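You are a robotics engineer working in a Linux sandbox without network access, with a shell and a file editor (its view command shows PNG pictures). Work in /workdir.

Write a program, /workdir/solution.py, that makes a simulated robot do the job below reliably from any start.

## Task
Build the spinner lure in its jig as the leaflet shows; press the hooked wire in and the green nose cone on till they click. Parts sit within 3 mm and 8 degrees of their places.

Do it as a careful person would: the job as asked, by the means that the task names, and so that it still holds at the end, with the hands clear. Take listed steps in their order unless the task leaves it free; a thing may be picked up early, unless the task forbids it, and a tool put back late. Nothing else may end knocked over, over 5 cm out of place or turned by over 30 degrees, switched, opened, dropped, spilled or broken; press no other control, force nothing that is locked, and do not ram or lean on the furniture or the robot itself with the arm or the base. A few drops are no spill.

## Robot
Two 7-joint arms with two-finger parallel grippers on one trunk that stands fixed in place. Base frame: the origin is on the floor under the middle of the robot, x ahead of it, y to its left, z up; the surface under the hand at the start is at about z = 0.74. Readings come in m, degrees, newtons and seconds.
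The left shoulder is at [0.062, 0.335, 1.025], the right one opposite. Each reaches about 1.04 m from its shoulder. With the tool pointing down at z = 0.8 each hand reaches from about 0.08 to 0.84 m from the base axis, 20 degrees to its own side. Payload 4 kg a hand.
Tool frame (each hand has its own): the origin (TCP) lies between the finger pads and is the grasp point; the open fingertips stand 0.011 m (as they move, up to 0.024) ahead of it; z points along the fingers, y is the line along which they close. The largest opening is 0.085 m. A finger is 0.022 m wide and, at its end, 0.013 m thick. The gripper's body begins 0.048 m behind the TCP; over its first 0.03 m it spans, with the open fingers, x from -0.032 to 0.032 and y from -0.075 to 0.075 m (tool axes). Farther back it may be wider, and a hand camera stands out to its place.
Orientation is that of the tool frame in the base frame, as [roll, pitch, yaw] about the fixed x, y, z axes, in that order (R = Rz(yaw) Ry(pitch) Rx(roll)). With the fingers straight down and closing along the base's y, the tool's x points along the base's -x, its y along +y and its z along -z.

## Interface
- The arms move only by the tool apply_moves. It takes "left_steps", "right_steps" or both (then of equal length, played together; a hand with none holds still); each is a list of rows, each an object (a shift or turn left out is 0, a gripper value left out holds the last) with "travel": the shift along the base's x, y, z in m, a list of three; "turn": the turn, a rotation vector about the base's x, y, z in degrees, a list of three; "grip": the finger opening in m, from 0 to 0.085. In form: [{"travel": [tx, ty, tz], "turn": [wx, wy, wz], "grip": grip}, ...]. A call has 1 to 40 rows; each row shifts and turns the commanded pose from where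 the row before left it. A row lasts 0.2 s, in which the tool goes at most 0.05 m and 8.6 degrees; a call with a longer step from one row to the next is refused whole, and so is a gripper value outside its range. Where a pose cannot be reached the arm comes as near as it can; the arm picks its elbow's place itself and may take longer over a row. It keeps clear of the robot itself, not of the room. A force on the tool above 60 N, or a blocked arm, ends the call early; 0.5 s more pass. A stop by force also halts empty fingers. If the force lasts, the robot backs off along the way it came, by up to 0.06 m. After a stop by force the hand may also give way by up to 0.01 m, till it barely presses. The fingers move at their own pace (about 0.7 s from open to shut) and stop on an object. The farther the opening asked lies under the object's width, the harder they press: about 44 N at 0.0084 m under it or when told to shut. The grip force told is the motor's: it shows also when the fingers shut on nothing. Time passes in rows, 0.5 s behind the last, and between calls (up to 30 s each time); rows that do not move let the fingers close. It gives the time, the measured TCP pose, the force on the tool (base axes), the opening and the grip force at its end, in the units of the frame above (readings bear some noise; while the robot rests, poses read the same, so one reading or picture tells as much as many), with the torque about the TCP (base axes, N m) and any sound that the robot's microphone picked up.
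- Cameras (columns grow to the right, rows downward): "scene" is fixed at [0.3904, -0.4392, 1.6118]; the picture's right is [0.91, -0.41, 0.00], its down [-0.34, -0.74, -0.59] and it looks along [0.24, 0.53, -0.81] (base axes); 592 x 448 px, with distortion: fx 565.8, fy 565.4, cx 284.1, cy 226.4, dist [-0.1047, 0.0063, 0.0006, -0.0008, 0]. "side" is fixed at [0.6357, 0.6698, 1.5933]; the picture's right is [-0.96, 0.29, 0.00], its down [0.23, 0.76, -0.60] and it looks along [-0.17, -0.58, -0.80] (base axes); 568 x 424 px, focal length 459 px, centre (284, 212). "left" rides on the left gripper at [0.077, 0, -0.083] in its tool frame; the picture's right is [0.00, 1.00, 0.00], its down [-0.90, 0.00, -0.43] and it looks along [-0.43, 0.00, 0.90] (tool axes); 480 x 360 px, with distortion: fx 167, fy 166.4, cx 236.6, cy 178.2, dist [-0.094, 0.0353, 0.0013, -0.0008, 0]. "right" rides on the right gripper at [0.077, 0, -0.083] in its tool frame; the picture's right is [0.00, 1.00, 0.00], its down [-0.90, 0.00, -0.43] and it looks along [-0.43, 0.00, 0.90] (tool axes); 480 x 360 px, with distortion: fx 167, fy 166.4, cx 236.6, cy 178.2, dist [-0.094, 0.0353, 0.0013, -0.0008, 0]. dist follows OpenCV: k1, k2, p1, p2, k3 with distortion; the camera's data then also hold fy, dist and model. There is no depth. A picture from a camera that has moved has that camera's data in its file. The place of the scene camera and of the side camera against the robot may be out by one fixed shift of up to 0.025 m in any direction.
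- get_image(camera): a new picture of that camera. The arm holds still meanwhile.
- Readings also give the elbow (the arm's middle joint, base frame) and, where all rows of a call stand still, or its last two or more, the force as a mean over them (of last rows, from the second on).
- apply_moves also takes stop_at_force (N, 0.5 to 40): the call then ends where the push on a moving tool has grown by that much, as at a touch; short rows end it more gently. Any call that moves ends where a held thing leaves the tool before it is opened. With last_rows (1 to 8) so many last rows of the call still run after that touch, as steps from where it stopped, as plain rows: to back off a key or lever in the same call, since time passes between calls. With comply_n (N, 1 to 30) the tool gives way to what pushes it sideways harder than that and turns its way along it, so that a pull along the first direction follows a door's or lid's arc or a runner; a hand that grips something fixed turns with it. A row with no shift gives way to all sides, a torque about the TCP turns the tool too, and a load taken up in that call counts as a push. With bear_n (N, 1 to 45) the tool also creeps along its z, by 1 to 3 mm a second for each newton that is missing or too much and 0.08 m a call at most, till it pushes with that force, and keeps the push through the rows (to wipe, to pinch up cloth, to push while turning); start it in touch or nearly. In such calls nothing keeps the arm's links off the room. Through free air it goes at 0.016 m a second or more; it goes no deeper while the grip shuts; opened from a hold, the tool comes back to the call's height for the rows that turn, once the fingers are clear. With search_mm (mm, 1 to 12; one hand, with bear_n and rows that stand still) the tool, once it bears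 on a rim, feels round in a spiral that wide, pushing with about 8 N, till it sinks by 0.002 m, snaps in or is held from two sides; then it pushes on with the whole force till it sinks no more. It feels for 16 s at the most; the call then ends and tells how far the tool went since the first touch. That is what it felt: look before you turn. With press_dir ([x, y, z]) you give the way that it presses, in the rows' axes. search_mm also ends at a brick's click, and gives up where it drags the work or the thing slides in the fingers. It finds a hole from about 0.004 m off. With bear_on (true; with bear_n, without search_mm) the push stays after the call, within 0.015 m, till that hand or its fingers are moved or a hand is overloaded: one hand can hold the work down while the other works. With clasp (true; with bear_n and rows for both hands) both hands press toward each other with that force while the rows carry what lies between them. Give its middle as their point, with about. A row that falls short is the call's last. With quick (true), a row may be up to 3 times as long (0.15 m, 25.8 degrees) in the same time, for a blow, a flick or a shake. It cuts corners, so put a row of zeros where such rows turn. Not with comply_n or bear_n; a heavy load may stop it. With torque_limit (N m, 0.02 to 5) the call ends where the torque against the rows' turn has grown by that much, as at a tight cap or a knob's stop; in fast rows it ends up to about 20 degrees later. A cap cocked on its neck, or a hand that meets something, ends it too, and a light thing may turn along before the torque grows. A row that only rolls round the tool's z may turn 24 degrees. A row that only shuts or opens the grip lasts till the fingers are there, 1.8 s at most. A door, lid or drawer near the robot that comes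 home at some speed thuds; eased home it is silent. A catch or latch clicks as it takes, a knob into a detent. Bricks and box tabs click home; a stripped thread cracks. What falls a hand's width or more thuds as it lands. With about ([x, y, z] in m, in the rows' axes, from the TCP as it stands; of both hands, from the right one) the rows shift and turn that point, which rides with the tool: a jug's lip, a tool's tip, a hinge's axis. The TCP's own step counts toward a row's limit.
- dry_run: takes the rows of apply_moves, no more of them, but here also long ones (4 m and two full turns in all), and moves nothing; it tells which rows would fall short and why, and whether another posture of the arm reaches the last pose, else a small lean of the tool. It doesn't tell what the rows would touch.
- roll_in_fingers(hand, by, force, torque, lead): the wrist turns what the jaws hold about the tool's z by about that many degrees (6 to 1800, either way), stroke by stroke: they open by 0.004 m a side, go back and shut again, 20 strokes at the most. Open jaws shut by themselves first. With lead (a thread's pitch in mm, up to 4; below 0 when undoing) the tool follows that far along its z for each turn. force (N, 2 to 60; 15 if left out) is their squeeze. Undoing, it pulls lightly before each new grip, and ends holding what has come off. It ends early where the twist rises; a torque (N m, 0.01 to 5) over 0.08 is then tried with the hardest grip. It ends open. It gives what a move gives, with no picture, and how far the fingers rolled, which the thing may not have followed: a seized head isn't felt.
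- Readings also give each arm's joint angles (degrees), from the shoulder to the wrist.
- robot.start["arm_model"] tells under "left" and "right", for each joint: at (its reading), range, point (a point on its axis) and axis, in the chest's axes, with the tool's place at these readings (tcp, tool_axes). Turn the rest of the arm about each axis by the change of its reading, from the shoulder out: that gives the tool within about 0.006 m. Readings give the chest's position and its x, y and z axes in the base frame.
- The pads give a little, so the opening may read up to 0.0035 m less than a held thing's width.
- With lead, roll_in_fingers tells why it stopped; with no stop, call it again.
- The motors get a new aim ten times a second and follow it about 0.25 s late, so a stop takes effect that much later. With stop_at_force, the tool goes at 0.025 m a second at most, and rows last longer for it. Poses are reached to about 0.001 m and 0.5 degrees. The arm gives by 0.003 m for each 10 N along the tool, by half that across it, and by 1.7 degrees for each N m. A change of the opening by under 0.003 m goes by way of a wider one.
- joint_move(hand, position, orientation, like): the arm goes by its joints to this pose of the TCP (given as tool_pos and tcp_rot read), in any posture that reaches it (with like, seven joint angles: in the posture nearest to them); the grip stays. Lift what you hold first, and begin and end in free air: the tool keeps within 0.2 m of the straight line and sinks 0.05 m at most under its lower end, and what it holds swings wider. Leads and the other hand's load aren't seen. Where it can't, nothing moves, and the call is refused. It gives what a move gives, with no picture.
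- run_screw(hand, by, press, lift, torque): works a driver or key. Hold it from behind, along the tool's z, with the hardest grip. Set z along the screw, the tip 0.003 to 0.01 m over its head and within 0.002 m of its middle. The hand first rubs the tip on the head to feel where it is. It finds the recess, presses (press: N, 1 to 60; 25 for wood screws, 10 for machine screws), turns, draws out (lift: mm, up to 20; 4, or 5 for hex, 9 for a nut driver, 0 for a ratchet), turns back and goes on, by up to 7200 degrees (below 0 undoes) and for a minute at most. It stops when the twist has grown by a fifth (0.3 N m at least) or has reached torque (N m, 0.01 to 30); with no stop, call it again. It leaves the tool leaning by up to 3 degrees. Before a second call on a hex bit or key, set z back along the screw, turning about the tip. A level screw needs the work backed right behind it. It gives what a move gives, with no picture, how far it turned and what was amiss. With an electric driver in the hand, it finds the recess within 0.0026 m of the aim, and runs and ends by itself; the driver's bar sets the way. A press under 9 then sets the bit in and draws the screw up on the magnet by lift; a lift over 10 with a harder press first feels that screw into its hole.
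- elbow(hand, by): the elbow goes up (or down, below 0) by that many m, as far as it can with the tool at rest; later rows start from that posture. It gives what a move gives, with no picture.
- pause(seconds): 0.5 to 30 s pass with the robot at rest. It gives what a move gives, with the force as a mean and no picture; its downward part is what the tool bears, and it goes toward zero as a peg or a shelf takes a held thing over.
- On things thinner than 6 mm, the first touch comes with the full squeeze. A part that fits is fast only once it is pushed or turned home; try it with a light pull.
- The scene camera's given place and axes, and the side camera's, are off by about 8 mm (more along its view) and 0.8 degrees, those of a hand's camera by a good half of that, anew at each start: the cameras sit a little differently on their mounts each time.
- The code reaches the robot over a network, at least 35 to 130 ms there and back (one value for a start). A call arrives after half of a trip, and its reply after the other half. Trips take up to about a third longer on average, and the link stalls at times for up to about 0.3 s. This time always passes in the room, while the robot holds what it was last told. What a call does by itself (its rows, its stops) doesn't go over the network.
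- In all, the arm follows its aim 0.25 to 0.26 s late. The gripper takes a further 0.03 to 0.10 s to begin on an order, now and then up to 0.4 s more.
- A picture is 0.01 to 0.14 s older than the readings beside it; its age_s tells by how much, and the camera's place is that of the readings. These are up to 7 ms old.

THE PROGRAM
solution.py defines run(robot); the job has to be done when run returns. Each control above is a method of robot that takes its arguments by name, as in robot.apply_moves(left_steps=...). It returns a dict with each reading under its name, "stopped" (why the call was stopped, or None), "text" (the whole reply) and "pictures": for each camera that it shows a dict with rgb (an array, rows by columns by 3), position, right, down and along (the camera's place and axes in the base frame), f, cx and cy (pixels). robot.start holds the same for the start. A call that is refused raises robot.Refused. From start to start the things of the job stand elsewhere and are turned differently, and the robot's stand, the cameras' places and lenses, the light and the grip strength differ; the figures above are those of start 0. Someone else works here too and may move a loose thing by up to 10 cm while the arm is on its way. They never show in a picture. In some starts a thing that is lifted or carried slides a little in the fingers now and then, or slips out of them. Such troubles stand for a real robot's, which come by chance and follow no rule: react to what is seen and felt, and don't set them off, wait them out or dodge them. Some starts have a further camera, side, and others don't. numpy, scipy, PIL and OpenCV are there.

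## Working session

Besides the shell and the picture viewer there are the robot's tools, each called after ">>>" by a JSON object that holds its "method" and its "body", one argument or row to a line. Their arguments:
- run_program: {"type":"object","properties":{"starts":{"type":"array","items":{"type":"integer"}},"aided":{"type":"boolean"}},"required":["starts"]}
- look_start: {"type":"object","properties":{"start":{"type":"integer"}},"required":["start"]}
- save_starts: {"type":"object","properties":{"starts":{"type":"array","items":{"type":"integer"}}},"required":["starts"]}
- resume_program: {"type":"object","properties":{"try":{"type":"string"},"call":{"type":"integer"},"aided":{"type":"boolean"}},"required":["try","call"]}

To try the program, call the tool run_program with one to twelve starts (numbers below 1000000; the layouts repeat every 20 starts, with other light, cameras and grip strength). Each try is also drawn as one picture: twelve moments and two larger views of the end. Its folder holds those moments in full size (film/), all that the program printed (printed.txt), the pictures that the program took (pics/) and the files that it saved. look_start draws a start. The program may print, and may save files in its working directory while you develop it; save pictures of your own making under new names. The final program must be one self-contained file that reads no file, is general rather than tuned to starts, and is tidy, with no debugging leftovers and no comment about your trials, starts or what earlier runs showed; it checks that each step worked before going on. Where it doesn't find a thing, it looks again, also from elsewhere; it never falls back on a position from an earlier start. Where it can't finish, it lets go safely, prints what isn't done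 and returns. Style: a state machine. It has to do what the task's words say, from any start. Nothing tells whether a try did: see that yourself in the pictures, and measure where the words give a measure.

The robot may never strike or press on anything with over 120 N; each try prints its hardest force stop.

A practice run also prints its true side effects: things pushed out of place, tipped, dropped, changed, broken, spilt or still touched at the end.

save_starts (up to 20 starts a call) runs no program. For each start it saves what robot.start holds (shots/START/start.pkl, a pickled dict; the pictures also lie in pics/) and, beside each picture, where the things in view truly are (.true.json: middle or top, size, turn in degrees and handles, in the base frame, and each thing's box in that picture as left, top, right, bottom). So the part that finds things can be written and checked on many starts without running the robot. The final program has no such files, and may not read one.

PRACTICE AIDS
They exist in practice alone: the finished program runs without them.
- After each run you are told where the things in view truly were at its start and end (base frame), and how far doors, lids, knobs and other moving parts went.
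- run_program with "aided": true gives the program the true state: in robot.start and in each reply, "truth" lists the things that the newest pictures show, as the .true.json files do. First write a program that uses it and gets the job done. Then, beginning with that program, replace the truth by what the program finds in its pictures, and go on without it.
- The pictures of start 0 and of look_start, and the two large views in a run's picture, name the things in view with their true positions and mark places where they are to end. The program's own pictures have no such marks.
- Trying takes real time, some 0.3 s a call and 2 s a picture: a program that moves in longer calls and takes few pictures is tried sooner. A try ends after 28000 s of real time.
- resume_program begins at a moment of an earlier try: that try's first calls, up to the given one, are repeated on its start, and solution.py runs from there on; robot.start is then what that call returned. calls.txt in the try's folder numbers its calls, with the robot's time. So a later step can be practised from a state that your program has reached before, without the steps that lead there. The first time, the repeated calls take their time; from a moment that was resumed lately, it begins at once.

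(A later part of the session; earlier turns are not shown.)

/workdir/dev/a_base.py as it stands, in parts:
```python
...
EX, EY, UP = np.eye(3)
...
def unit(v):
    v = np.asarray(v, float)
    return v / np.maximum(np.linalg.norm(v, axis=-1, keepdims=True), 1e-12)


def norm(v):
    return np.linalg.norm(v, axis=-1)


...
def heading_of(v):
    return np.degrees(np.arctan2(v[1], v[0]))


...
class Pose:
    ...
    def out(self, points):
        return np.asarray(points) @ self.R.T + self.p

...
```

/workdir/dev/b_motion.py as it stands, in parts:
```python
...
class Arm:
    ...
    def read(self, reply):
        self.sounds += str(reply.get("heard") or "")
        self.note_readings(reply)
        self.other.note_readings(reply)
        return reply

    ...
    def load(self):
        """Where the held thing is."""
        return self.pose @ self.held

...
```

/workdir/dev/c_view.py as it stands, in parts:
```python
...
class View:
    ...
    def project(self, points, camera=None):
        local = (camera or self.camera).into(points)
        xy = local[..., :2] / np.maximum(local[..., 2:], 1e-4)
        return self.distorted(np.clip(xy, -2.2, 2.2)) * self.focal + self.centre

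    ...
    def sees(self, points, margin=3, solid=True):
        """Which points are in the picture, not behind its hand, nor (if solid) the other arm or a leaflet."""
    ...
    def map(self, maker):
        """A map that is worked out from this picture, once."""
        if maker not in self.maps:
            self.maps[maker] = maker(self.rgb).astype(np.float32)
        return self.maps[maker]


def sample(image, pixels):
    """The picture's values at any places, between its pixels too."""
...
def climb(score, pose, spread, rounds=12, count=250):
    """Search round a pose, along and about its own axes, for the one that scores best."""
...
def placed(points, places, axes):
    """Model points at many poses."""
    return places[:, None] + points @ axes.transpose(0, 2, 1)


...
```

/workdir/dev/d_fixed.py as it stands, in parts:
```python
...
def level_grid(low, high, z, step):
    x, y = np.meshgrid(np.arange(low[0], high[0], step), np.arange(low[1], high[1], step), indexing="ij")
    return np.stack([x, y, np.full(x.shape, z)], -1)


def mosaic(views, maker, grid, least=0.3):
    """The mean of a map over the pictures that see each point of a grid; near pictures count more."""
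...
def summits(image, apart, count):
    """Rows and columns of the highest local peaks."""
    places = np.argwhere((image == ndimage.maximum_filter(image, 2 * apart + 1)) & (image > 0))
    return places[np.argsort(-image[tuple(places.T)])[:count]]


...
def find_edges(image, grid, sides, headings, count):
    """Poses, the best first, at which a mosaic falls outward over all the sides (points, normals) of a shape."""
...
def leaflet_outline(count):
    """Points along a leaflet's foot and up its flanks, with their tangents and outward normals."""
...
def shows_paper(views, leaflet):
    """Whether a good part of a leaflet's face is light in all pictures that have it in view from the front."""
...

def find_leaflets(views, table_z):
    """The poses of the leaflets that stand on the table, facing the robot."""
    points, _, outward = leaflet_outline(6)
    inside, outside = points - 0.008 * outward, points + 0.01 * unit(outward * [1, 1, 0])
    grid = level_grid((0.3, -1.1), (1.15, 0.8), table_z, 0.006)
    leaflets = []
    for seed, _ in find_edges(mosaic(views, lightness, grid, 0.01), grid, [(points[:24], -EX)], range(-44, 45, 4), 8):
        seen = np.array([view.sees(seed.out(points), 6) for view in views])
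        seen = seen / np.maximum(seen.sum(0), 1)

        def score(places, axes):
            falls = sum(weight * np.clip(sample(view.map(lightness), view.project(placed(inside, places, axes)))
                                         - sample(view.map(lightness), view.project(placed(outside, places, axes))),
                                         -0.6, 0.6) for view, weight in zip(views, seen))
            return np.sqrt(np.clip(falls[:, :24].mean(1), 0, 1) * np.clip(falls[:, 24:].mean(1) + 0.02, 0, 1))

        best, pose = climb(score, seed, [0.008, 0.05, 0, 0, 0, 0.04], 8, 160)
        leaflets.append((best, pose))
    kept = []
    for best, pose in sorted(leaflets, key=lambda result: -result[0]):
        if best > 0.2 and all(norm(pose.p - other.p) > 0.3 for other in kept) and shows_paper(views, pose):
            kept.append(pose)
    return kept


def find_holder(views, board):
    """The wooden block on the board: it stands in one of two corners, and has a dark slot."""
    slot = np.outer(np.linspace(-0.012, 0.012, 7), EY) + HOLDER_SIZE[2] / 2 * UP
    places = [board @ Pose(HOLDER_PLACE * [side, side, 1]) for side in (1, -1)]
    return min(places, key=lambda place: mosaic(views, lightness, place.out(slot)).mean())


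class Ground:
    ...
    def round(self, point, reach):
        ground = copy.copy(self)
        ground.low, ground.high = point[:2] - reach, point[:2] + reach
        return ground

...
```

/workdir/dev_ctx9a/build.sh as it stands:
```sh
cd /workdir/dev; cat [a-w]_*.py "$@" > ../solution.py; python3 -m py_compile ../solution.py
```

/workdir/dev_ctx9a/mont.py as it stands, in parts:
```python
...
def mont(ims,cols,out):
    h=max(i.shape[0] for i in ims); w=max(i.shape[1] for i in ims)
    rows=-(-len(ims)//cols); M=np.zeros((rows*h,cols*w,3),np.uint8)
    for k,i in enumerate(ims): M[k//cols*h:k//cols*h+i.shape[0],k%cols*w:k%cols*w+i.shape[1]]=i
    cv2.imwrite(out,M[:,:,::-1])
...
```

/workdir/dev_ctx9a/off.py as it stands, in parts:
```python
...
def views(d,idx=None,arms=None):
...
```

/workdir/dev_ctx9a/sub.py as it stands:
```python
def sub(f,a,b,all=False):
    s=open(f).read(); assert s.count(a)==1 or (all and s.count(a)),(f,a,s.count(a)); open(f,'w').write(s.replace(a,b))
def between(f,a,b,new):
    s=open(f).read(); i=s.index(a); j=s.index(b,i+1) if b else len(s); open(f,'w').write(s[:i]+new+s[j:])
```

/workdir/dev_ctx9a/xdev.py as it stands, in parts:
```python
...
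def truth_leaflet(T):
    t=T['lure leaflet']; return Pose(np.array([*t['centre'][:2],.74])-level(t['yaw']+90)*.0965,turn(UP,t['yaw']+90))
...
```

```bash
cd /workdir/dev; sed -n 1,193p d_fixed.py; sed -n 96,194p c_view.py
```

```text
# ------------------------------------- the board, the jig and the leaflets
# The board's and the jig's frames lie in their tops, with y along their length.
# A leaflet's frame lies in the middle of its foot, with x pointing to its back.

BOARD_SIZE = np.array([0.22, 0.32, 0.009])
HOLDER_SIZE, HOLDER_PLACE = np.array([0.025, 0.05, 0.034]), np.array([0.055, 0.105, 0.017])
PLATE_SIZE, JIG_HEIGHT = np.array([0.09, 0.12, 0.0144]), 0.052
LEAFLET_SIZE, LEAFLET_LEAN = np.array([0.17, 0.42, 0.30]), turn(EY, 28)


def warmth(rgb):
    return (rgb[..., 0] - rgb[..., 2]) / (rgb.sum(-1) + 20)


def lightness(rgb):
    return np.log((blur(rgb.min(-1), 0.7) + 5) / (np.median(rgb.min(-1)) + 5))


def level_grid(low, high, z, step):
    x, y = np.meshgrid(np.arange(low[0], high[0], step), np.arange(low[1], high[1], step), indexing="ij")
    return np.stack([x, y, np.full(x.shape, z)], -1)


def mosaic(views, maker, grid, least=0.3):
    """The mean of a map over the pictures that see each point of a grid; near pictures count more."""
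    total, count = 0, 0
    for view in views:
        seen = view.sees(grid, 5) * np.clip(view.scale(grid) / 800, 0, 1) ** 2
        total, count = total + seen * sample(view.map(maker), view.project(grid)), count + seen
    return (total / (count + least)).astype(np.float32)


def summits(image, apart, count):
    """Rows and columns of the highest local peaks."""
    places = np.argwhere((image == ndimage.maximum_filter(image, 2 * apart + 1)) & (image > 0))
    return places[np.argsort(-image[tuple(places.T)])[:count]]


def rectangle(size, count):
    """Points round a level rectangle, with their tangents and outward normals."""
    spread = np.linspace(-0.47, 0.47, count)[:, None]
    sides = [(EX, EY), (EY, EX), (-EX, EY), (-EY, EX)]
    points = np.vstack([(out / 2 + spread * along) * [*size[:2], 0] for out, along in sides])
    return points, np.repeat([s[1] for s in sides], count, 0), np.repeat([s[0] for s in sides], count, 0)


def find_edges(image, grid, sides, headings, count):
    """Poses, the best first, at which a mosaic falls outward over all the sides (points, normals) of a shape."""
    step = grid[1, 0, 0] - grid[0, 0, 0]
    half = int(max(norm(points).max() for points, _ in sides) / step) + 5

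    def fall(points, outward, R):
        kernel = np.zeros((2 * half + 1, 2 * half + 1), np.float32)
        for offset in (-3, -2, -1, 1, 2, 3):
            cells = np.round((points / step + offset * outward) @ R.T).astype(int) + half
            np.add.at(kernel, (cells[:, 0], cells[:, 1]), -np.sign(offset) / (3 * len(points)))
        return cv2.filter2D(image, -1, kernel)

    scores = np.array([np.min([fall(*side, turn(UP, heading)) for side in sides], 0) for heading in headings])
    return [(Pose(grid[row, column], turn(UP, headings[scores[:, row, column].argmax()])), scores[:, row, column].max())
            for row, column in summits(scores.max(0), half // 2, count)]


def find_rectangles(image, grid, size, count):
    points, _, outward = rectangle(size, 30)
    return find_edges(image, grid, list(zip(np.split(points, 4), np.split(outward, 4))), range(-90, 90, 5), count)


def tan(rgb):
    return rgb[..., 0] - rgb[..., 2]


def match_board(view, board, reach):
    """The far edges of the board's top."""
    points, tangents, outward = rectangle(BOARD_SIZE, 40)
    keep = view.sees(board.out(points), 3 + reach) & (np.sum((board.into(view.camera.p) - points) * outward, 1) < 0.01)
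    pixels, normals = outline_normals(view, board, points[keep], tangents[keep], outward[keep])
    edges, strength = falling_edges(view.map(tan), pixels, normals, reach)
    return points[keep], edges, normals, 1.0 * (strength > 0.4 * np.median(np.r_[strength, 1]))


def find_board(views, jig, table_z):
    """The top of the parts board, which lies to the left of the jig, or None."""
    grid = level_grid((0.05, jig.p[1] - 0.05), (1.0, 0.9), table_z + BOARD_SIZE[2], 0.005)
    found = [(min(board_sides(views, pose, 0.015, 0.02, 0), default=0), pose)
             for pose, _ in find_rectangles(mosaic(views, warmth, grid, 0.01), grid, BOARD_SIZE, 3)]
    plain, board = max(found, key=lambda result: result[0], default=(0, None))
    return board if plain > 0.5 else None


def fit_board(views, board):
    return fit(views, board, match_board, (12, 8, 4, 2), [0.01, 0.01, 1e-5, 1e-5, 1e-5, 0.1])[0]


def board_sides(views, board, within=0.005, without=0.012, least_scale=500):
    """For each side of the board that the pictures see, along how much of it they show wood inside and none outside."""
    points, _, outward = rectangle(BOARD_SIZE, 40)
    inside, outside = board.out(points - within * outward), board.out(points + without * outward)
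    seen = np.array([view.sees(inside, 4) & view.sees(outside, 4) & (view.scale(inside) > least_scale)
                     for view in views])
    falls = np.array([sample(view.map(warmth), view.project(inside)) - sample(view.map(warmth), view.project(outside))
                      for view in views])
    return [np.mean(side_falls[side] > 0.05) for side, side_falls in zip(np.split(seen, 4, 1), np.split(falls, 4, 1))
            if side.sum() > 15]


def calibrate(arm, views, board):
    """Fit the board's top and the lens's place on the hand to the board's edges in several views."""
    prior = np.r_[np.full(3, 0.006), np.full(3, 0.012), 0.1]

    def model(x):
        return board.nudged([*x[:2], 0, 0, 0, x[2]]), LENS.nudged(x[3:9])

    def misfit(x):
        top, lens = model(x)
        errors = [np.sum((view.project(top.out(points), view.tool @ lens) - edges) * normals, 1)[good > 0] + x[9]
                  for view, (points, edges, normals, good) in zip(views, found)]
        return np.concatenate([*errors, 0.3 * x[3:] / prior])

    x = np.zeros(10)
    for reach in (12, 8, 4, 2.5, 2):
        top, arm.lens = model(x)
        found = [match_board(view, top, reach) for view in views]
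        x = least_squares(misfit, x, loss="cauchy", f_scale=max(0.3, reach / 8), x_scale=1e-3, max_nfev=25).x
    top, arm.lens = model(x)
    return top, np.median(np.abs(misfit(x)))


def shade(rgb):
    return -rgb.mean(-1)


def match_plate(view, jig, reach):
    """The outline of the jig's dark plate: its top's far edges and its foot's near ones."""
    points, tangents, outward = rectangle(PLATE_SIZE, 20)
    eye = jig.into(view.camera.p)
    near = np.sum((eye - points) * outward, 1) > 0
    points = points + np.outer(np.where(near, 0.003, PLATE_SIZE[2]) - JIG_HEIGHT, UP)
    block_levels = np.linspace(-0.035, 0, 8)[:, None, None]
    crossings = points + (eye - points) * (block_levels - points[:, 2:]) / (eye[2] - points[:, 2:])
    keep = view.sees(jig.out(points), 3 + reach) & ~np.all(np.abs(crossings[..., :2]) < [0.014, 0.029], -1).any(0)
    pixels, normals = outline_normals(view, jig, points[keep], tangents[keep], outward[keep])
    edges, strength = falling_edges(view.map(shade), pixels, normals, reach)
    contrast = strength / (10 - sample(view.map(shade), edges))
    return points[keep], edges, normals, np.clip(contrast / 0.15 - 0.4, 0, 1) * np.where(near[keep], 0.4, 1)


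def fit_jig(views, jig, slack=0.003):
    """The jig's pose near a guess, and how much of its outline the pictures show there."""
    reaches = (8, 4, 2, 1.5) if slack > 0.004 else (4, 2, 1.5)
    jig, agreeing = fit(views, jig, match_plate, reaches, [slack, slack, 1e-4, 1e-5, 1e-5, 15 * slack])
    return jig, agreeing.sum() / 40


def light_top(views, jig):
    """How much lighter the pictures show the rim of the jig's slot than its plate."""
    rim, plate = rectangle([0.016, 0.042], 8)[0], rectangle([0.07, 0.1], 8)[0] + (PLATE_SIZE[2] - JIG_HEIGHT) * UP
    return np.mean([np.percentile(sample(view.map(lightness), view.project(jig.out(rim))), 75)
                    - np.median(sample(view.map(lightness), view.project(jig.out(plate))))
                    for view in views if view.sees(jig.p[None])[0]] or [0])


def find_jig(views, table_z):
    """The jig's pose, or None."""
    grid = level_grid((0.1, -0.7), (0.9, 0.7), table_z + 0.008, 0.004)
    found = find_rectangles(-mosaic(views, lightness, grid, 0.01), grid, PLATE_SIZE, 12)
    fits = [fit_jig(views, pose.moved((JIG_HEIGHT - 0.008) * UP), 0.008) for pose, score in found if score > 0.08]
    return max((found for found in fits if found[1] > 0.8 and light_top(views, found[0]) > 0.5),
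               key=lambda found: found[1], default=[None])[0]


def leaflet_outline(count):
    """Points along a leaflet's foot and up its flanks, with their tangents and outward normals."""
    _, width, height = LEAFLET_SIZE
    face, counts = LEAFLET_LEAN[:, 2], [4 * count, count, count]
    foot = np.outer(np.linspace(-0.48, 0.48, 4 * count), width * EY)
    flank = np.outer(np.linspace(0.03, 0.6, count), height * face)
    return (np.vstack([foot, flank + width / 2 * EY, flank - width / 2 * EY]),
            np.repeat([EY, face, face], counts, 0), np.repeat([-face, EY, -EY], counts, 0))


def match_leaflet(view, leaflet, reach):
    points, tangents, outward = leaflet_outline(10)
    keep = view.sees(leaflet.out(points), 3 + reach, solid=False)
    pixels, normals = outline_normals(view, leaflet, points[keep], tangents[keep], outward[keep])
    edges, strength = falling_edges(view.map(lightness), pixels, normals, reach)
    return points[keep], edges, normals, np.clip(strength / 0.15 - 0.5, 0, 1)


def fit_leaflet(views, leaflet):
    return fit(views, leaflet, match_leaflet, (14, 8, 4, 2), [0.01, 0.01, 1e-5, 1e-5, 1e-5, 0.03])[0]


def sample(image, pixels):
    """The picture's values at any places, between its pixels too."""
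    flat = np.asarray(pixels, np.float32).reshape(-1, 2)
    if len(flat) == 0:
        return np.zeros((*np.shape(pixels)[:-1], *image.shape[2:]), np.float32)
    padded = np.resize(flat, (-(-len(flat) // 512), 512, 2))
    values = cv2.remap(image, padded, None, cv2.INTER_LINEAR, borderMode=cv2.BORDER_REPLICATE)
    return values.reshape(-1, *image.shape[2:])[:len(flat)].reshape(*np.shape(pixels)[:-1], *image.shape[2:])


def outline_normals(view, pose, points, tangents, outward):
    """The pixels of a model's outline at a pose, and the outward normals there, in a picture."""
    points, tangents, outward = pose.out(points), tangents @ pose.R.T, outward @ pose.R.T
    pixels = view.project(points)
    normals = unit(view.project(points + 1e-4 * tangents) - pixels)[:, ::-1] * [1, -1]
    side = np.sum(normals * (view.project(points + 1e-4 * outward) - pixels), 1)
    return pixels, normals * np.where(side < 0, -1, 1)[:, None]


def profiles(image, pixels, normals, reach):
    """The picture along each normal in half pixels, smoothed a little along the outline."""
    steps = np.arange(-reach, reach + 0.01, 0.5)
    lines = pixels[:, None] + steps[:, None] * normals[:, None]
    sideways = normals[:, None, ::-1] * [0.7, -0.7]
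    return steps, np.mean([sample(image, lines + k * sideways) for k in (-1, 0, 1)], 0)


def peaks(steps, scores):
    """Where each row of scores is highest, between the steps too, and how high it is."""
    best = np.clip(scores.argmax(1), 1, scores.shape[1] - 2)
    a, b, c = (scores[np.arange(len(best)), best + k] for k in (-1, 0, 1))
    shift = np.clip(0.5 * (a - c) / np.minimum(a - 2 * b + c, -1e-9), -1, 1)
    return steps[best] + shift * (steps[1] - steps[0]), b


def falling_edges(image, pixels, normals, reach):
    """The places near an outline where a picture falls most steeply outward, and by how much."""
    steps, values = profiles(image, pixels, normals, reach + 1.5)
    fall = values[:, :-6] + values[:, 1:-5] + values[:, 2:-4] - values[:, 4:-2] - values[:, 5:-1] - values[:, 6:]
    offsets, strength = peaks(steps[3:-3], fall / 3)
    return pixels + offsets[:, None] * normals, strength


def blur(image, sigma):
    return cv2.GaussianBlur(image, (0, 0), sigma)


def climb(score, pose, spread, rounds=12, count=250):
    """Search round a pose, along and about its own axes, for the one that scores best."""
    random = np.random.default_rng(1)
    mean, cover = np.zeros(6), np.diag(np.square(spread))
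    best = (-np.inf, pose)
    for _ in range(rounds):
        steps = random.multivariate_normal(mean, cover, count)
        steps[0] = mean
        places, axes = pose.out(steps[:, :3]), pose.R @ Rotation.from_rotvec(steps[:, 3:]).as_matrix()
        scores = score(places, axes)
        top = np.argsort(-scores)[:count // 8]
        if scores[top[0]] > best[0]:
            best = (scores[top[0]], Pose(places[top[0]], axes[top[0]]))
        mean = steps[top].mean(0)
        cover = 0.3 * cover + 0.8 * np.cov(steps[top].T)
    return best


def placed(points, places, axes):
    """Model points at many poses."""
    return places[:, None] + points @ axes.transpose(0, 2, 1)


def fit(views, pose, match, reaches, slack, start=None):
    """Move a model till its points lie on the marks that match() finds for them in the pictures.

    match(view, pose, reach) gives model points, their marks, the normals there and weights.
    slack is how far the model may well be off the pose, along and about its own axes.
    Gives the pose, and the weight of the marks that agree with it in each picture.
    """
    start = pose.inv() @ (start or pose)
    x = np.r_[start.p, Rotation.from_matrix(start.R).as_rotvec()]

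    def moved(x):
        return pose @ Pose(x[:3], rotvec(x[3:]))

    def misfit(x):
        return [np.sum((view.project(moved(x).out(points)) - marks) * normals, 1)
                for view, (points, marks, normals, _) in zip(views, found)]

    for reach in reaches:
        found = [match(view, moved(x), reach) for view in views]
        weights = np.concatenate([f[3] for f in found])
        for width in np.array([1.0, 0.5, 0.3, 0.25]) * max(reach, 1.6):
            error = np.concatenate(misfit(x))
            J = np.column_stack([np.concatenate(misfit(x + 1e-5 * e)) - error for e in np.eye(6)]) / 1e-5
            trust = weights / (1 + (error / width) ** 2) ** 2
            prior = 1 / np.square(slack)
            x = x - np.linalg.solve(J.T @ (J * trust[:, None]) + np.diag(prior), J.T @ (trust * error) + prior * x)
    return moved(x), np.array([np.sum(f[3] * (np.abs(error) < 0.9)) for f, error in zip(found, misfit(x))])
```

```bash
cd /workdir/dev; cat > /tmp/t.py <<'EOF'
exec(open('/workdir/dev/off.py').read())
V=views('035_start140',range(12))
T=None
for v in V:
    if 'lure leaflet' in v.truth: T=v.truth['lure leaflet']
print(T)
def fl(views, table_z):
    points, _, outward = leaflet_outline(6)
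    inside, outside = points - 0.008 * outward, points + 0.01 * unit(outward * [1, 1, 0])
    grid = level_grid((0.3, -1.1), (1.15, 0.8), table_z, 0.006)
    leaflets = []
    mo=mosaic(views, lightness, grid, 0.01)
    for seed, sc in find_edges(mo, grid, [(points[:24], -EX)], range(-44, 45, 4), 8):
        seen = np.array([view.sees(seed.out(points), 6) for view in views])
        n=seen.sum(1)
        seen = seen / np.maximum(seen.sum(0), 1)
        def score(places, axes,raw=False):
            falls = sum(weight * np.clip(sample(view.map(lightness), view.project(placed(inside, places, axes)))
                                         - sample(view.map(lightness), view.project(placed(outside, places, axes))),
                                         -0.6, 0.6) for view, weight in zip(views, seen))
            if raw: return falls[0,:24].mean().round(2),falls[0,24:30].mean().round(2),falls[0,30:].mean().round(2)
            return np.sqrt(np.clip(falls[:, :24].mean(1), 0, 1) * np.clip(falls[:, 24:].mean(1) + 0.02, 0, 1))
        best, pose = climb(score, seed, [0.008, 0.05, 0, 0, 0, 0.04], 8, 160)
        print('  ',seed.p.round(3),round(sc,2),'->',pose.p.round(3),round(heading_of(pose.x)),round(best,2),n,score(pose.p[None],pose.R[None],True))
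    return mo
ims=[]
for W in (V[:4],V[:6],V[:8],V[8:12]):
    print(len(W)); mo=fl(W,.74); ims.append(np.dstack([np.clip(128+mo*120,0,255).astype(np.uint8)]*3))
ims=[cv2.resize(i,None,fx=2,fy=2) for i in ims]
mont(ims,2,'/tmp/m.png')
EOF
python3 /tmp/t.py
```

```text
None
4
   [1.092 0.64  0.74 ] 0.37 -> [1.065 0.619 0.74 ] -41 0.11 [ 0  0 11  0] (np.float64(0.15), np.float64(0.0), np.float64(0.13))
   [ 1.146 -0.956  0.74 ] 0.34 -> [ 1.146 -0.956  0.74 ] -44 0.0 [0 0 0 0] (np.float64(0.0), np.float64(0.0), np.float64(0.0))
   [ 0.81 -0.05  0.74] 0.29 -> [ 0.839 -0.112  0.74 ] 27 0.2 [ 1  0 31 32] (np.float64(0.19), np.float64(0.1), np.float64(0.28))
   [ 0.912 -0.782  0.74 ] 0.29 -> [ 0.897 -0.76   0.74 ] 38 0.15 [ 0 21  0  0] (np.float64(0.21), np.float64(0.16), np.float64(0.0))
   [ 0.954 -0.35   0.74 ] 0.28 -> [ 0.958 -0.378  0.74 ] 22 0.13 [11  0  9 31] (np.float64(0.18), np.float64(0.15), np.float64(0.01))
   [ 1.134 -0.194  0.74 ] 0.23 -> [ 1.111 -0.218  0.74 ] -28 0.09 [ 2  0  0 18] (np.float64(0.14), np.float64(0.0), np.float64(0.08))
   [ 0.636 -0.572  0.74 ] 0.2 -> [ 0.637 -0.631  0.74 ] -3 0.1 [ 0 16  0  3] (np.float64(0.16), np.float64(0.08), np.float64(0.0))
   [ 0.57  -0.008  0.74 ] 0.2 -> [ 0.564 -0.139  0.74 ] -7 0.15 [26 16 32 32] (np.float64(0.11), np.float64(0.12), np.float64(0.22))
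6
   [0.996 0.55  0.74 ] 0.38 -> [0.993 0.551 0.74 ] -47 0.09 [ 0  0 14  0  5  0] (np.float64(0.17), np.float64(0.0), np.float64(0.06))
   [ 1.146 -0.956  0.74 ] 0.34 -> [ 1.146 -0.956  0.74 ] -44 0.0 [0 0 0 0 0 0] (np.float64(0.0), np.float64(0.0), np.float64(0.0))
   [ 0.828 -0.068  0.74 ] 0.3 -> [ 0.835 -0.08   0.74 ] 32 0.19 [ 1  0 30 32 29 29] (np.float64(0.18), np.float64(0.29), np.float64(0.07))
   [ 0.912 -0.782  0.74 ] 0.29 -> [ 0.897 -0.76   0.74 ] 38 0.15 [ 0 21  0  0  0  0] (np.float64(0.21), np.float64(0.16), np.float64(0.0))
   [ 1.134 -0.194  0.74 ] 0.23 -> [ 1.111 -0.218  0.74 ] -28 0.09 [ 2  0  0 18  0  0] (np.float64(0.14), np.float64(0.0), np.float64(0.08))
   [ 0.636 -0.572  0.74 ] 0.2 -> [ 0.638 -0.63   0.74 ] -4 0.1 [ 0 16  0  3  0  1] (np.float64(0.15), np.float64(0.1), np.float64(0.0))
   [ 0.636 -0.446  0.74 ] 0.2 -> [ 0.644 -0.43   0.74 ] -3 0.12 [ 3 16  3 11  5  9] (np.float64(0.15), np.float64(0.15), np.float64(0.0))
   [ 1.044 -0.47   0.74 ] 0.2 -> [ 1.021 -0.427  0.74 ] 8 0.13 [ 6  0  0 23  0  0] (np.float64(0.14), np.float64(0.19), np.float64(0.0))
8
   [ 1.146 -0.956  0.74 ] 0.34 -> [ 1.146 -0.956  0.74 ] -44 0.0 [0 0 0 0 0 0 0 0] (np.float64(0.0), np.float64(0.0), np.float64(0.0))
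   [ 0.828 -0.068  0.74 ] 0.3 -> [ 0.837 -0.085  0.74 ] 31 0.19 [ 1  0 30 32 29 29 23 29] (np.float64(0.18), np.float64(0.21), np.float64(0.17))
   [ 1.056 -0.74   0.74 ] 0.3 -> [ 1.091 -0.813  0.74 ] 29 0.08 [ 0  1  0  1  0  0  0 12] (np.float64(0.06), np.float64(0.16), np.float64(0.0))
   [ 0.912 -0.782  0.74 ] 0.29 -> [ 0.913 -0.779  0.74 ] 41 0.16 [ 0 21  0  0  0  0  0  2] (np.float64(0.21), np.float64(0.21), np.float64(0.0))
   [1.008 0.652 0.74 ] 0.26 -> [1.011 0.645 0.74 ] -26 0.08 [ 0  0  4  0  6  0 19  0] (np.float64(0.05), np.float64(0.1), np.float64(0.09))
   [1.044 0.262 0.74 ] 0.23 -> [1.042 0.167 0.74 ] 1 0.12 [ 0  0 28 12  0  0 28  6] (np.float64(0.2), np.float64(-0.0), np.float64(0.11))
   [0.57 0.01 0.74] 0.2 -> [ 0.556 -0.161  0.74 ] -4 0.13 [26 16 32 32 33 32 27 26] (np.float64(0.13), np.float64(0.04), np.float64(0.17))
   [0.636 0.226 0.74 ] 0.19 -> [0.637 0.154 0.74 ] -1 0.09 [28 14 24 20 21 21 35 12] (np.float64(0.17), np.float64(-0.01), np.float64(0.07))
4
   [ 0.762 -0.086  0.74 ] 0.26 -> [ 0.768 -0.087  0.74 ] 10 0.35 [21 31 28 34] (np.float64(0.27), np.float64(0.33), np.float64(0.55))
   [1.104 0.79  0.74 ] 0.25 -> [1.047 0.856 0.74 ] 36 0.03 [6 0 0 0] (np.float64(0.04), np.float64(0.0), np.float64(0.0))
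   [ 0.612 -0.446  0.74 ] 0.25 -> [ 0.639 -0.437  0.74 ] -2 0.06 [ 0 21  3 13] (np.float64(0.06), np.float64(0.1), np.float64(0.0))
   [ 1.062 -0.746  0.74 ] 0.24 -> [ 1.119 -0.814  0.74 ] 38 0.1 [ 0 19  0  1] (np.float64(0.09), np.float64(0.17), np.float64(0.0))
   [ 1.02  -0.314  0.74 ] 0.24 -> [ 1.021 -0.353  0.74 ] 3 0.17 [ 2 30 10 29] (np.float64(0.27), np.float64(0.02), np.float64(0.15))
   [1.044 0.256 0.74 ] 0.24 -> [1.043 0.167 0.74 ] 1 0.12 [28  7 28 13] (np.float64(0.19), np.float64(-0.0), np.float64(0.11))
   [ 0.612 -0.686  0.74 ] 0.23 -> [ 0.631 -0.7    0.74 ] 11 0.07 [ 0 11  0  1] (np.float64(0.06), np.float64(0.11), np.float64(0.0))
   [ 1.026 -0.494  0.74 ] 0.23 -> [ 1.025 -0.421  0.74 ] -1 0.19 [ 0 27  0 17] (np.float64(0.23), np.float64(0.07), np.float64(0.2))
```

```bash
cd /workdir/dev; cat > /tmp/t.py <<'EOF'
exec(open('/workdir/dev/off.py').read())
import inspect
src=open('/workdir/dev/d_fixed.py').read()
a=src.index('def find_edges'); b=src.index('def find_rectangles')
exec(src[a:b].replace('half // 2','6').replace('def find_edges','def find_edges2'))
a=src.index('def find_leaflets'); b=src.index('def find_holder')
exec(src[a:b].replace('find_edges(','find_edges2(').replace('4), 8):','4), 20):').replace('def find_leaflets','def fl2').replace('kept.append(pose)','kept.append(pose); pose_s[id(pose)]=best'))
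pose_s={}
for d in sorted(glob.glob('/workdir/runs/035_*')+glob.glob('/workdir/runs/032_*')):
    d=os.path.basename(d)
    V=views(d,range(4))
    t=time.time(); A=find_leaflets(V,.74); t1=time.time(); B=fl2(V,.74); t2=time.time()
    print(d,[(l.p[:2].round(3).tolist(),round(heading_of(l.x))) for l in A],'|',[(l.p[:2].round(3).tolist(),round(heading_of(l.x)),round(float(pose_s[id(l)]),2)) for l in B],round(t1-t,1),round(t2-t1,1))
EOF
python3 /tmp/t.py
```

```text
032_start107 [([0.71, -0.11], 4)] | [([0.71, -0.11], 4, 0.57), ([0.786, -0.754], 3, 0.21)] 0.5 0.7
032_start114 [([0.591, -0.047], -1)] | [([0.591, -0.047], -1, 0.54)] 0.5 0.7
032_start116 [([0.609, 0.062], 14), ([0.63, -0.808], 2)] | [([0.609, 0.062], 14, 0.44), ([0.63, -0.808], 2, 0.24)] 0.5 0.7
032_start117 [([0.8, -0.103], 25)] | [([0.759, -0.075], 8, 0.26)] 0.4 0.7
032_start119 [([0.671, -0.028], -5), ([0.678, -0.791], -1), ([0.935, -0.41], 3)] | [([0.671, -0.028], -5, 0.52), ([0.678, -0.791], -1, 0.24), ([0.935, -0.41], 3, 0.2)] 0.4 0.7
032_start120 [([0.772, -0.09], 12)] | [([0.772, -0.09], 12, 0.48)] 0.4 0.7
032_start122 [([0.619, -0.011], 2)] | [([0.619, -0.011], 2, 0.54)] 0.4 0.7
032_start123 [([0.731, -0.13], 1)] | [([0.731, -0.13], 1, 0.46)] 0.4 0.7
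032_start124 [([0.701, 0.027], 1), ([0.663, -0.744], 2)] | [([0.701, 0.027], 1, 0.46), ([0.663, -0.744], 2, 0.24)] 0.4 0.7
032_start97 [([0.753, -0.084], 11), ([1.042, -0.467], 4)] | [([0.753, -0.084], 11, 0.58), ([1.042, -0.467], 4, 0.22)] 0.5 0.7
035_start140 [] | [([0.776, -0.089], 11, 0.34)] 0.4 0.7
035_start141 [([0.612, -0.083], -4)] | [([0.612, -0.083], -4, 0.49)] 0.4 0.7
035_start142 [([0.62, -0.01], 2), ([0.692, -0.841], 5), ([0.745, -0.347], 45)] | [([0.62, -0.01], 2, 0.59), ([0.692, -0.841], 5, 0.3), ([0.597, 0.653], 0, 0.23), ([0.745, -0.347], 45, 0.22)] 0.4 0.7
035_start143 [([0.73, -0.133], 1)] | [([0.73, -0.133], 1, 0.6), ([1.023, -0.365], 3, 0.23)] 0.4 0.7
035_start144 [([0.706, 0.026], 3)] | [([0.706, 0.026], 3, 0.57)] 0.5 0.8
035_start145 [([0.644, 0.017], 11), ([0.937, -0.398], 0), ([0.684, -0.676], 0)] | [([0.644, 0.017], 11, 0.54), ([0.937, -0.398], 0, 0.23), ([0.684, -0.676], 0, 0.2)] 0.4 0.7
035_start146 [([0.741, -0.113], -18)] | [([0.741, -0.113], -18, 0.52)] 0.4 0.7
035_start147 [([0.708, -0.106], 3), ([0.832, -0.434], 45)] | [([0.708, -0.106], 3, 0.55), ([0.832, -0.434], 45, 0.21)] 0.4 0.7
035_start148 [([0.65, 0.136], 5)] | [([0.664, -0.03], 5, 0.45)] 0.4 0.6
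035_start149 [([0.67, -0.138], 0), ([0.805, -0.505], 41)] | [([0.67, -0.138], 0, 0.58), ([0.805, -0.505], 41, 0.2)] 0.4 0.7
035_start150 [([0.763, -0.012], -14)] | [([0.763, -0.012], -14, 0.52)] 0.4 0.7
035_start151 [([0.664, 0.014], 11)] | [([0.664, 0.014], 11, 0.53), ([0.692, -0.801], 4, 0.22)] 0.4 0.7
```

```bash
cd /workdir/dev; cat > /tmp/t.py <<'EOF'
exec(open('/workdir/dev/off.py').read())
import json
for n in range(20):
    T={}
    for f in glob.glob('/workdir/shots/%d/pics/*.true.json'%n):
        for t in json.load(open(f))['things']: T[t['name']]=t
    L={k:t for k,t in T.items() if 'leaflet' in k}
    try: tl=truth_leaflet(T); s=(tl.p[:2].round(3).tolist(),round(heading_of(tl.x)))
    except Exception as e: s=None
    print(n,s,[(k,np.round(t['centre'][:2],2).tolist()) for k,t in L.items()], [k for k in T if not any(w in k for w in ('lure','wire','bead','cone','skirt','brass','propeller'))])
EOF
python3 /tmp/t.py
```

```text
0 None [] []
1 ([0.613, -0.08], -3) [('lure leaflet', [0.71, -0.08])] []
2 ([0.619, -0.012], 2) [('lure leaflet', [0.72, -0.01])] []
3 ([0.729, -0.136], 1) [('lure leaflet', [0.82, -0.13])] []
4 ([0.702, 0.024], 3) [('lure leaflet', [0.8, 0.03])] []
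5 ([0.644, 0.015], 12) [('lure leaflet', [0.74, 0.04])] []
6 None [] []
7 ([0.706, -0.11], 4) [('lure leaflet', [0.8, -0.1])] []
8 ([0.664, -0.028], 4) [('lure leaflet', [0.76, -0.02])] []
9 ([0.674, -0.14], 0) [('lure leaflet', [0.77, -0.14])] []
10 ([0.757, -0.011], -14) [('lure leaflet', [0.85, -0.03])] []
11 ([0.663, 0.011], 11) [('lure leaflet', [0.76, 0.03])] []
12 ([0.611, -0.055], 14) [('lure leaflet', [0.7, -0.03])] []
13 ([0.633, -0.075], 6) [('lure leaflet', [0.73, -0.06])] []
14 ([0.588, -0.051], 0) [('lure leaflet', [0.68, -0.05])] []
15 ([0.551, -0.099], 2) [('lure leaflet', [0.65, -0.1])] []
16 ([0.605, 0.056], 15) [('lure leaflet', [0.7, 0.08])] ['red rig braid', 'rig parts board', 'blue rig braid']
17 ([0.753, -0.084], 10) [('lure leaflet', [0.85, -0.07])] []
18 None [] []
19 ([0.669, -0.032], -5) [('lure leaflet', [0.76, -0.04])] []
```

```bash
cd /workdir/dev; cat > /tmp/e.py <<'EOF'
exec(open('/workdir/dev/sub.py').read())
f='/workdir/dev/d_fixed.py'
sub(f,'def find_edges(image, grid, sides, headings, count):','def find_edges(image, grid, sides, headings, count, apart=None):')
sub(f,'summits(scores.max(0), half // 2, count)]','summits(scores.max(0), apart or half // 2, count)]')
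sub(f,'''    leaflets = []
    for seed, _ in find_edges(mosaic(views, lightness, grid, 0.01), grid, [(points[:24], -EX)], range(-44, 45, 4), 8):
''','''    table, leaflets = mosaic(views, lightness, grid, 0.01), []
    for seed, _ in find_edges(table, grid, [(points[:24], -EX)], range(-44, 45, 4), 20, apart=6):
''')
sub(f,'''        best, pose = climb(score, seed, [0.008, 0.05, 0, 0, 0, 0.04], 8, 160)
        leaflets.append((best, pose))
    kept = []
    for best, pose in sorted(leaflets, key=lambda result: -result[0]):
        if best > 0.2 and all(norm(pose.p - other.p) > 0.3 for other in kept) and shows_paper(views, pose):
            kept.append(pose)
    return kept
''','''        leaflets.append(climb(score, seed, [0.008, 0.05, 0, 0, 0, 0.04], 8, 160))
    kept, least = [], 0.2
    for plain, pose in sorted(leaflets, key=lambda result: -result[0]):
        if plain > least and all(norm(pose.p - other.p) > 0.3 for other in kept) and shows_paper(views, pose):
            kept.append(pose)
            least = max(least, plain / 2)
    return kept
''')
EOF
python3 /tmp/e.py; cat > /tmp/t.py <<'EOF'
exec(open('/workdir/dev/off.py').read())
TR={0:(.768,-.087),1:(.613,-.08),2:(.619,-.012),3:(.729,-.136),4:(.702,.024),5:(.644,.015),6:(.741,-.113),7:(.706,-.11),8:(.664,-.028),9:(.674,-.14),10:(.757,-.011),11:(.663,.011),12:(.611,-.055),13:(.633,-.075),14:(.588,-.051),15:(.551,-.099),16:(.605,.056),17:(.753,-.084),18:(0,0),19:(.669,-.032)}
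for d in sorted(glob.glob('/workdir/runs/02[0-9]_*')+glob.glob('/workdir/runs/03[0-9]_*')):
    d=os.path.basename(d)
    try: V=views(d,range(4))
    except Exception as e: continue
    if len(V)<4 or not V[0].tag.startswith('find_work'): continue
    A=find_leaflets(V,.74); n=int(d.split('start')[1])%20
    e=norm(A[0].p[:2]-TR[n]) if A else 9
    if e>0.015 or len(A)>1: print(d,n,round(e,3),[(l.p[:2].round(3).tolist(),round(heading_of(l.x))) for l in A])
    else: print(d[:3],n,'ok',end='; ')
EOF
python3 /tmp/t.py
```

```text
020 0 ok; 020 4 ok; 020 5 ok; 020 7 ok; 020 8 ok; 020_start49 9 0.004 [([0.675, -0.136], 0), ([0.795, -0.458], 47)]
021 11 ok; 021 12 ok; 021 14 ok; 021 15 ok; 021_start58 18 0.733 [([0.691, -0.243], -18), ([0.766, -0.765], -1)]
021 5 ok; 021 8 ok; 024 11 ok; 024_start70 10 0.02 [([0.776, -0.018], -13)]
024 13 ok; 024 16 ok; 024 17 ok; 024 19 ok; 025 0 ok; 025 11 ok; 025_start70 10 0.02 [([0.776, -0.018], -13)]
025 0 ok; 025 1 ok; 025_start82 2 0.007 [([0.626, -0.014], 2), ([0.677, -0.841], 2)]
026 0 ok; 026 11 ok; 026_start70 10 0.021 [([0.777, -0.017], -13)]
026 3 ok; 026 4 ok; 026 5 ok; 026 6 ok; 026 7 ok; 027 11 ok; 027 5 ok; 027 8 ok; 027 9 ok; 027 10 ok; 027_start91 11 0.002 [([0.663, 0.013], 11), ([0.677, -0.822], -1)]
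028 0 ok; 028 5 ok; 028_start92 12 0.006 [([0.613, -0.05], 14), ([0.626, -0.858], -1)]
028_start93 13 0.006 [([0.638, -0.072], 6), ([0.625, -0.749], 2), ([0.912, -0.344], -5)]
028 14 ok; 028_start95 15 0.006 [([0.552, -0.093], 2), ([0.628, -0.841], 3)]
028_start96 16 0.003 [([0.607, 0.058], 14), ([0.621, -0.791], 0)]
028 17 ok; 028_start98 18 0.737 [([0.693, -0.252], -16)]
028_start99 19 0.007 [([0.673, -0.027], -5), ([0.685, -0.802], 4)]
029 0 ok; 029_start101 1 0.011 [([0.619, -0.071], -4), ([0.9, 0.374], 1), ([0.636, -0.748], 4), ([0.555, 0.639], 1)]
029_start102 2 0.003 [([0.621, -0.014], 2), ([0.681, -0.842], 2)]
029 3 ok; 029 4 ok; 029 5 ok; 029 6 ok; 029_start92 12 0.006 [([0.613, -0.05], 14), ([0.633, -0.852], 2)]
029_start96 16 0.003 [([0.607, 0.058], 14), ([0.621, -0.791], 0)]
029 17 ok; 030 8 ok; 030 9 ok; 030 10 ok; 030 11 ok; 030_start112 12 0.005 [([0.614, -0.051], 13), ([0.627, -0.856], 1)]
030 13 ok; 031 9 ok; 031 11 ok; 031_start112 12 0.005 [([0.614, -0.051], 13), ([0.628, -0.857], 1)]
031 15 ok; 031_start118 18 0.739 [([0.694, -0.253], -16), ([0.77, -0.646], 4)]
031 1 ok; 032 7 ok; 032 14 ok; 032_start116 16 0.007 [([0.609, 0.062], 14), ([0.63, -0.808], 2)]
032 17 ok; 032 19 ok; 032 0 ok; 032 2 ok; 032 3 ok; 032_start124 4 0.003 [([0.701, 0.027], 1), ([0.663, -0.744], 2)]
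032 17 ok; 033 8 ok; 033 10 ok; 033_start131 11 0.002 [([0.663, 0.013], 11), ([0.686, -0.796], 3)]
033_start136 16 0.004 [([0.605, 0.06], 14), ([0.619, -0.795], 0)]
033 17 ok; 033_start138 18 0.735 [([0.694, -0.24], -18)]
033 19 ok; 033 17 ok; 034_start129 9 0.006 [([0.676, -0.134], 1), ([0.669, -0.903], 1)]
034_start134 14 0.002 [([0.587, -0.049], -1), ([0.677, -0.857], 1)]
034_start158 18 0.741 [([0.698, -0.249], -17), ([0.77, -0.644], 2)]
034 17 ok; 035 0 ok; 035 1 ok; 035_start142 2 0.002 [([0.62, -0.01], 2), ([0.692, -0.841], 5)]
035 3 ok; 035 4 ok; 035 5 ok; 035 6 ok; 035 7 ok; 035 8 ok; 035 9 ok; 035 10 ok; 035 11 ok; 
```

```bash
cd /workdir/dev; sh build.sh xdev.py xjob.py; grep -n "^RESUME" ../solution.py; python3 -c "import ast;ast.parse(open('/workdir/solution.py').read())"; cat odd.sh; cat judge.py; cat xjob.py
```

```text
2808:RESUME=None
# prints the unusual lines of logs
for d in "$@"; do echo "== $d"; awk '/^[a-z]/{st=$0; shown=0; if($0~/^(search|set_aside|straighten|tamp|give_up|END|Trace)/){print; shown=1}; next} /!!| stop |no view|unseen|REFUSED|None$|Error/{if(!shown){print st; shown=1}; print}' $d/log.txt | sed 's/ cpu[0-9]*//; s/{.*//' | cut -c1-${W:-130}; done
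import sys,glob,pickle,os,numpy as np
for d in sorted(glob.glob('/workdir/runs/%s_start*'%sys.argv[1]),key=lambda d:int(d.split('start')[-1])):
    L=open(d+'/log.txt').read().split('\n'); T=[l for l in L if l.startswith('  TRUE')]
    print(os.path.basename(d),len(T),[l for l in L if l.startswith('END')][-1:][0][:24] if any(l.startswith('END') for l in L) else 'no END',sum('!!' in l for l in L))
TRUTHNAME={WIRE:'hooked wire',**dict(zip(PARTS,NAMES))}
THINGS=[WIRE,*PARTS]
def terr(spy,thing,P):
    T=spy.truth; n=TRUTHNAME[thing]
    if P is None: return 'None'
    if n not in T: return str(np.round(P.p*1000))+' tilt %.0f'%angle(P.z,UP)
    if thing is WIRE: return wire_error(P,T[n])
    if n=='lure propeller': return prop_error(P,T)
    e=part_error(P,T,n)
    if n=='nose cone': e+=' yaw %.0f'%((heading_of(P.x)-T[n]['yaw']+90)%180-90)
    return e
def pk(o):
    if isinstance(o,Pose): return ('Pose',o.p,o.R)
    if any(o is t for t in THINGS): return ('Thing',[o is t for t in THINGS].index(True))
    if isinstance(o,dict): return ('dict',[(pk(k),pk(v)) for k,v in o.items()])
    if isinstance(o,(list,tuple)): return ('list',[pk(v) for v in o])
    if isinstance(o,set): return ('set',[pk(v) for v in o])
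    if isinstance(o,Ground): return ('Ground',{k:v for k,v in o.__dict__.items() if k not in('jig','board')})
    return ('raw',o)
def unpk(o):
    k=o[0]
    if k=='Pose': return Pose(o[1],o[2])
    if k=='Thing': return THINGS[o[1]]
    if k=='dict': return {unpk(a):unpk(b) for a,b in o[1]}
    if k=='list': return [unpk(v) for v in o[1]]
    if k=='set': return {unpk(v) for v in o[1]}
    if k=='Ground': g=Ground.__new__(Ground); g.__dict__.update(o[1]); return g
    return o[1]
SKIP=('find_workplace','room','arms','left','right','views')
def snapshot(b,name,spy):
    S={'state':name,'b':pk({k:v for k,v in b.__dict__.items() if k not in SKIP}),'room':pk([b.room.boxes,b.room.screens]),
       'arms':[pk({k:getattr(a,k) for k in('thing','held','width','lens','aim','dropped','sounds')}) for a in b.arms],'truth':spy.truth,
       'read':{a:v for a,v in spy.last.items() if a not in('pictures','arm_model','text','truth')},'n':spy.n}
    pickle.dump(S,open('s%04d.pkl'%spy.calls,'wb'))
STATES=['find_workplace','calibrate_hands','locate','search','pick','set_aside','hand_over','insert','thread','slide_down','press_cone','tamp','check_wire','straighten','check','next_thing','recover','give_up','finish','check_blades','check_eye']
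def instrument(spy):
    T=spy.truth
    def wrap(cls,name,after=None,before=None):
        if not hasattr(cls,name): return
        f=getattr(cls,name)
        def g(self,*a,**k):
            if before: before(self,*a,**k)
            r=f(self,*a,**k)
            if after: after(self,r,*a,**k)
            return r
        g.__name__=name; setattr(cls,name,g)
    def wrapstate(name):
        if not hasattr(Builder,name): return
        f=getattr(Builder,name)
        def g(self):
            spy.tag=name+':'+(self.thing.name if self.todo else ''); snapshot(self,name,spy)
            log('%s c%d p%d t%.0f cpu%.0f'%(spy.tag,spy.calls,spy.n,spy.last['time'],_time.process_time()))
            try: return f(self)
            except Trouble as e: log('  !!',e); raise
            except Exception:
                import traceback; log('  !! Error',traceback.format_exc()); raise
        g.__name__=name; setattr(Builder,name,g)
    for s in STATES: wrapstate(s)
    def fw(b,r):
        if 'lure jig' in T: log('  board',flat_error(b.board,truth_board(T)),'jig',flat_error(b.jig,truth_jig(T)),'leaflets',[np.round(p.p,2) for p,_ in b.room.screens.values()])
    wrap(Builder,'find_workplace',fw)
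    def ch(b,r):
        if 'lure jig' in T: log('  board',flat_error(b.board,truth_board(T)),'holder',np.round(truth_board(T).into(b.room.boxes['holder'][0].p),3),[len(v) for v in b.views.values()])
    wrap(Builder,'calibrate_hands',ch)
    wrap(Builder,'note_places',lambda b,r,views,things:log('  places(%d)'%len(views),' | '.join(t.name[:4]+' '+terr(spy,t,b.places.get(t)) for t in things)))
    wrap(Builder,'locate',lambda b,r:log('  at',terr(spy,b.thing,b.places.get(b.thing)),r.__name__))
    def tk(b,a,g):
        P=b.places[b.thing]; log('  grasp',a.side[0],'cost %.1f open %.0f/%.0f head %.0f tilt %.0f'%(g.cost,g.opening*1000,g.width*1000,heading_of(g.pose.x),angle(g.pose.z,-UP)),np.round(g.pose.into(P.p)*1000,1))
    wrap(Builder,'take',None,tk)
    wrap(Builder,'refit_load',lambda b,r,arm,views,*x:log('  load(%d)'%len(views),terr(spy,arm.thing,r),'moved',np.round((arm.held.p-spy.held.p)*1000,1),np.round(turn_between(spy.held.R,arm.held.R)),'gap %.1f'%(arm.gap*1000)),lambda b,arm,views,*x:setattr(spy,'held',arm.held))
    wrap(Builder,'refit_jig',lambda b,r,views:'lure jig' in T and log('  jig(%d)'%len(views),flat_error(b.jig,truth_jig(T))))
    wrap(Builder,'refit_wire',lambda b,r,views,bare:log('  shaft',len(views),terr(spy,WIRE,b.wire)))
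    def ln(a,r,pose,step=.03,**k):
        if r or spy.last.get('heard'): log('   ',a.side[0],'stop' if r else '',spy.last.get('heard') or '','short %.1f'%(1000*norm(pose.p-a.pose.p)),'F',a.force,'load',None if a.thing is None else np.round(a.load.p*1000,1),(spy.last['stopped'] or '')[8:90] if 'force on the tool changed' not in (spy.last['stopped'] or '') else '')
    wrap(Arm,'line',ln)
    wrap(Arm,'look_at',lambda a,r,*x,**k:r or log('    no view',a.side,np.round(np.atleast_2d(x[0])[0],3),np.round(list(x[2])[:3])))
    wrap(Arm,'feel_down',lambda a,r:log('    felt',np.round(a.load.p*1000,1),a.force,a.robot.felt))
    wrap(Builder,'lay_down',lambda b,r,arm:log('  laid',terr(spy,spy.laid,b.places[spy.laid]),'lean %.0f'%angle(b.places[spy.laid].z,UP)),lambda b,arm:setattr(spy,'laid',arm.thing))
    wrap(Arm,'grip',lambda a,r,o:o==0 and log('  gap %.1f'%(a.gap*1000),a.force))
    for c in (Wire,Part,Propeller): wrap(c,'fit_held',lambda t,r,*x:r is None and log('    unseen',t.name))
    wrap(Builder,'press',lambda b,r,arm,most:log('  pressed',r,np.round(arm.load.p*1000,1),spy.last[arm.side+'_grasp_force']))
    wrap(Builder,'seated',lambda b,r,part,views:log('  seated',terr(spy,part,r),r and part.keyed and 'skew %.1f true %s'%(b.skew(r),T.get(TRUTHNAME[part],{}).get('yaw')),r and np.round((b.wire@seat_of(part)).into(r.p)*1000,1)))
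    wrap(Builder,'skew',lambda b,r,P:spy.tag.startswith('press_cone') and log('  skew %.1f true'%r,T.get('nose cone',{}).get('yaw'),T.get('lure jig',{}).get('yaw')))
    wrap(Builder,'check_eye',lambda b,r:log('  eye ->',r.__name__))
    def nt(b):
        n=TRUTHNAME[b.thing]
        if n in T: log('  TRUE',T[n]['centre'],T[n]['yaw'],T[n]['tilt'],'jig',T['lure jig']['centre'][:2],T['lure jig']['yaw'])
    wrap(Builder,'next_thing',None,nt)
    if INJECT: INJECT(spy,wrap)
INJECT=None
RESUME=None
def run(robot):
    import traceback
    if RESUME:
        d='/workdir/runs/%s/'%RESUME[0]; S=pickle.load(open(d+'s%04d.pkl'%RESUME[1],'rb')); s=pickle.load(open(d+'start.pkl','rb'))
        r=robot.pause(seconds=.5); st=dict(s); st.update(r); st['truth']=list(S['truth'].values()); robot.start=st
    pickle.dump({k:v for k,v in robot.start.items() if k!='truth'},open('start.pkl','wb'))
    spy=Spy(robot); instrument(spy); b=Builder(spy)
    if RESUME:
        spy.calls=RESUME[1]+1; b.__dict__.update(unpk(S['b'])); b.room.boxes,b.room.screens=unpk(S['room'])
        for a,A in zip(b.arms,S['arms']):
            a.__dict__.update(unpk(A)); g=a.gap; a.gap=WIDEST; a.open_view=View(s['pictures'][a.side],a); a.gap=g
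        if b.ground: b.ground.board,b.ground.jig,b.ground.doubts=b.board,b.jig,b.doubts
        b.find_workplace=getattr(b,RESUME[2] if len(RESUME)>2 else S['state'])
    try: b.run()
    except Exception: log(traceback.format_exc()); raise
    log('END t%.0f calls %d pics %d'%(spy.last['time'],spy.calls,spy.n),{k:(v[0],round(v[1])) for k,v in spy.wall.items()})
```

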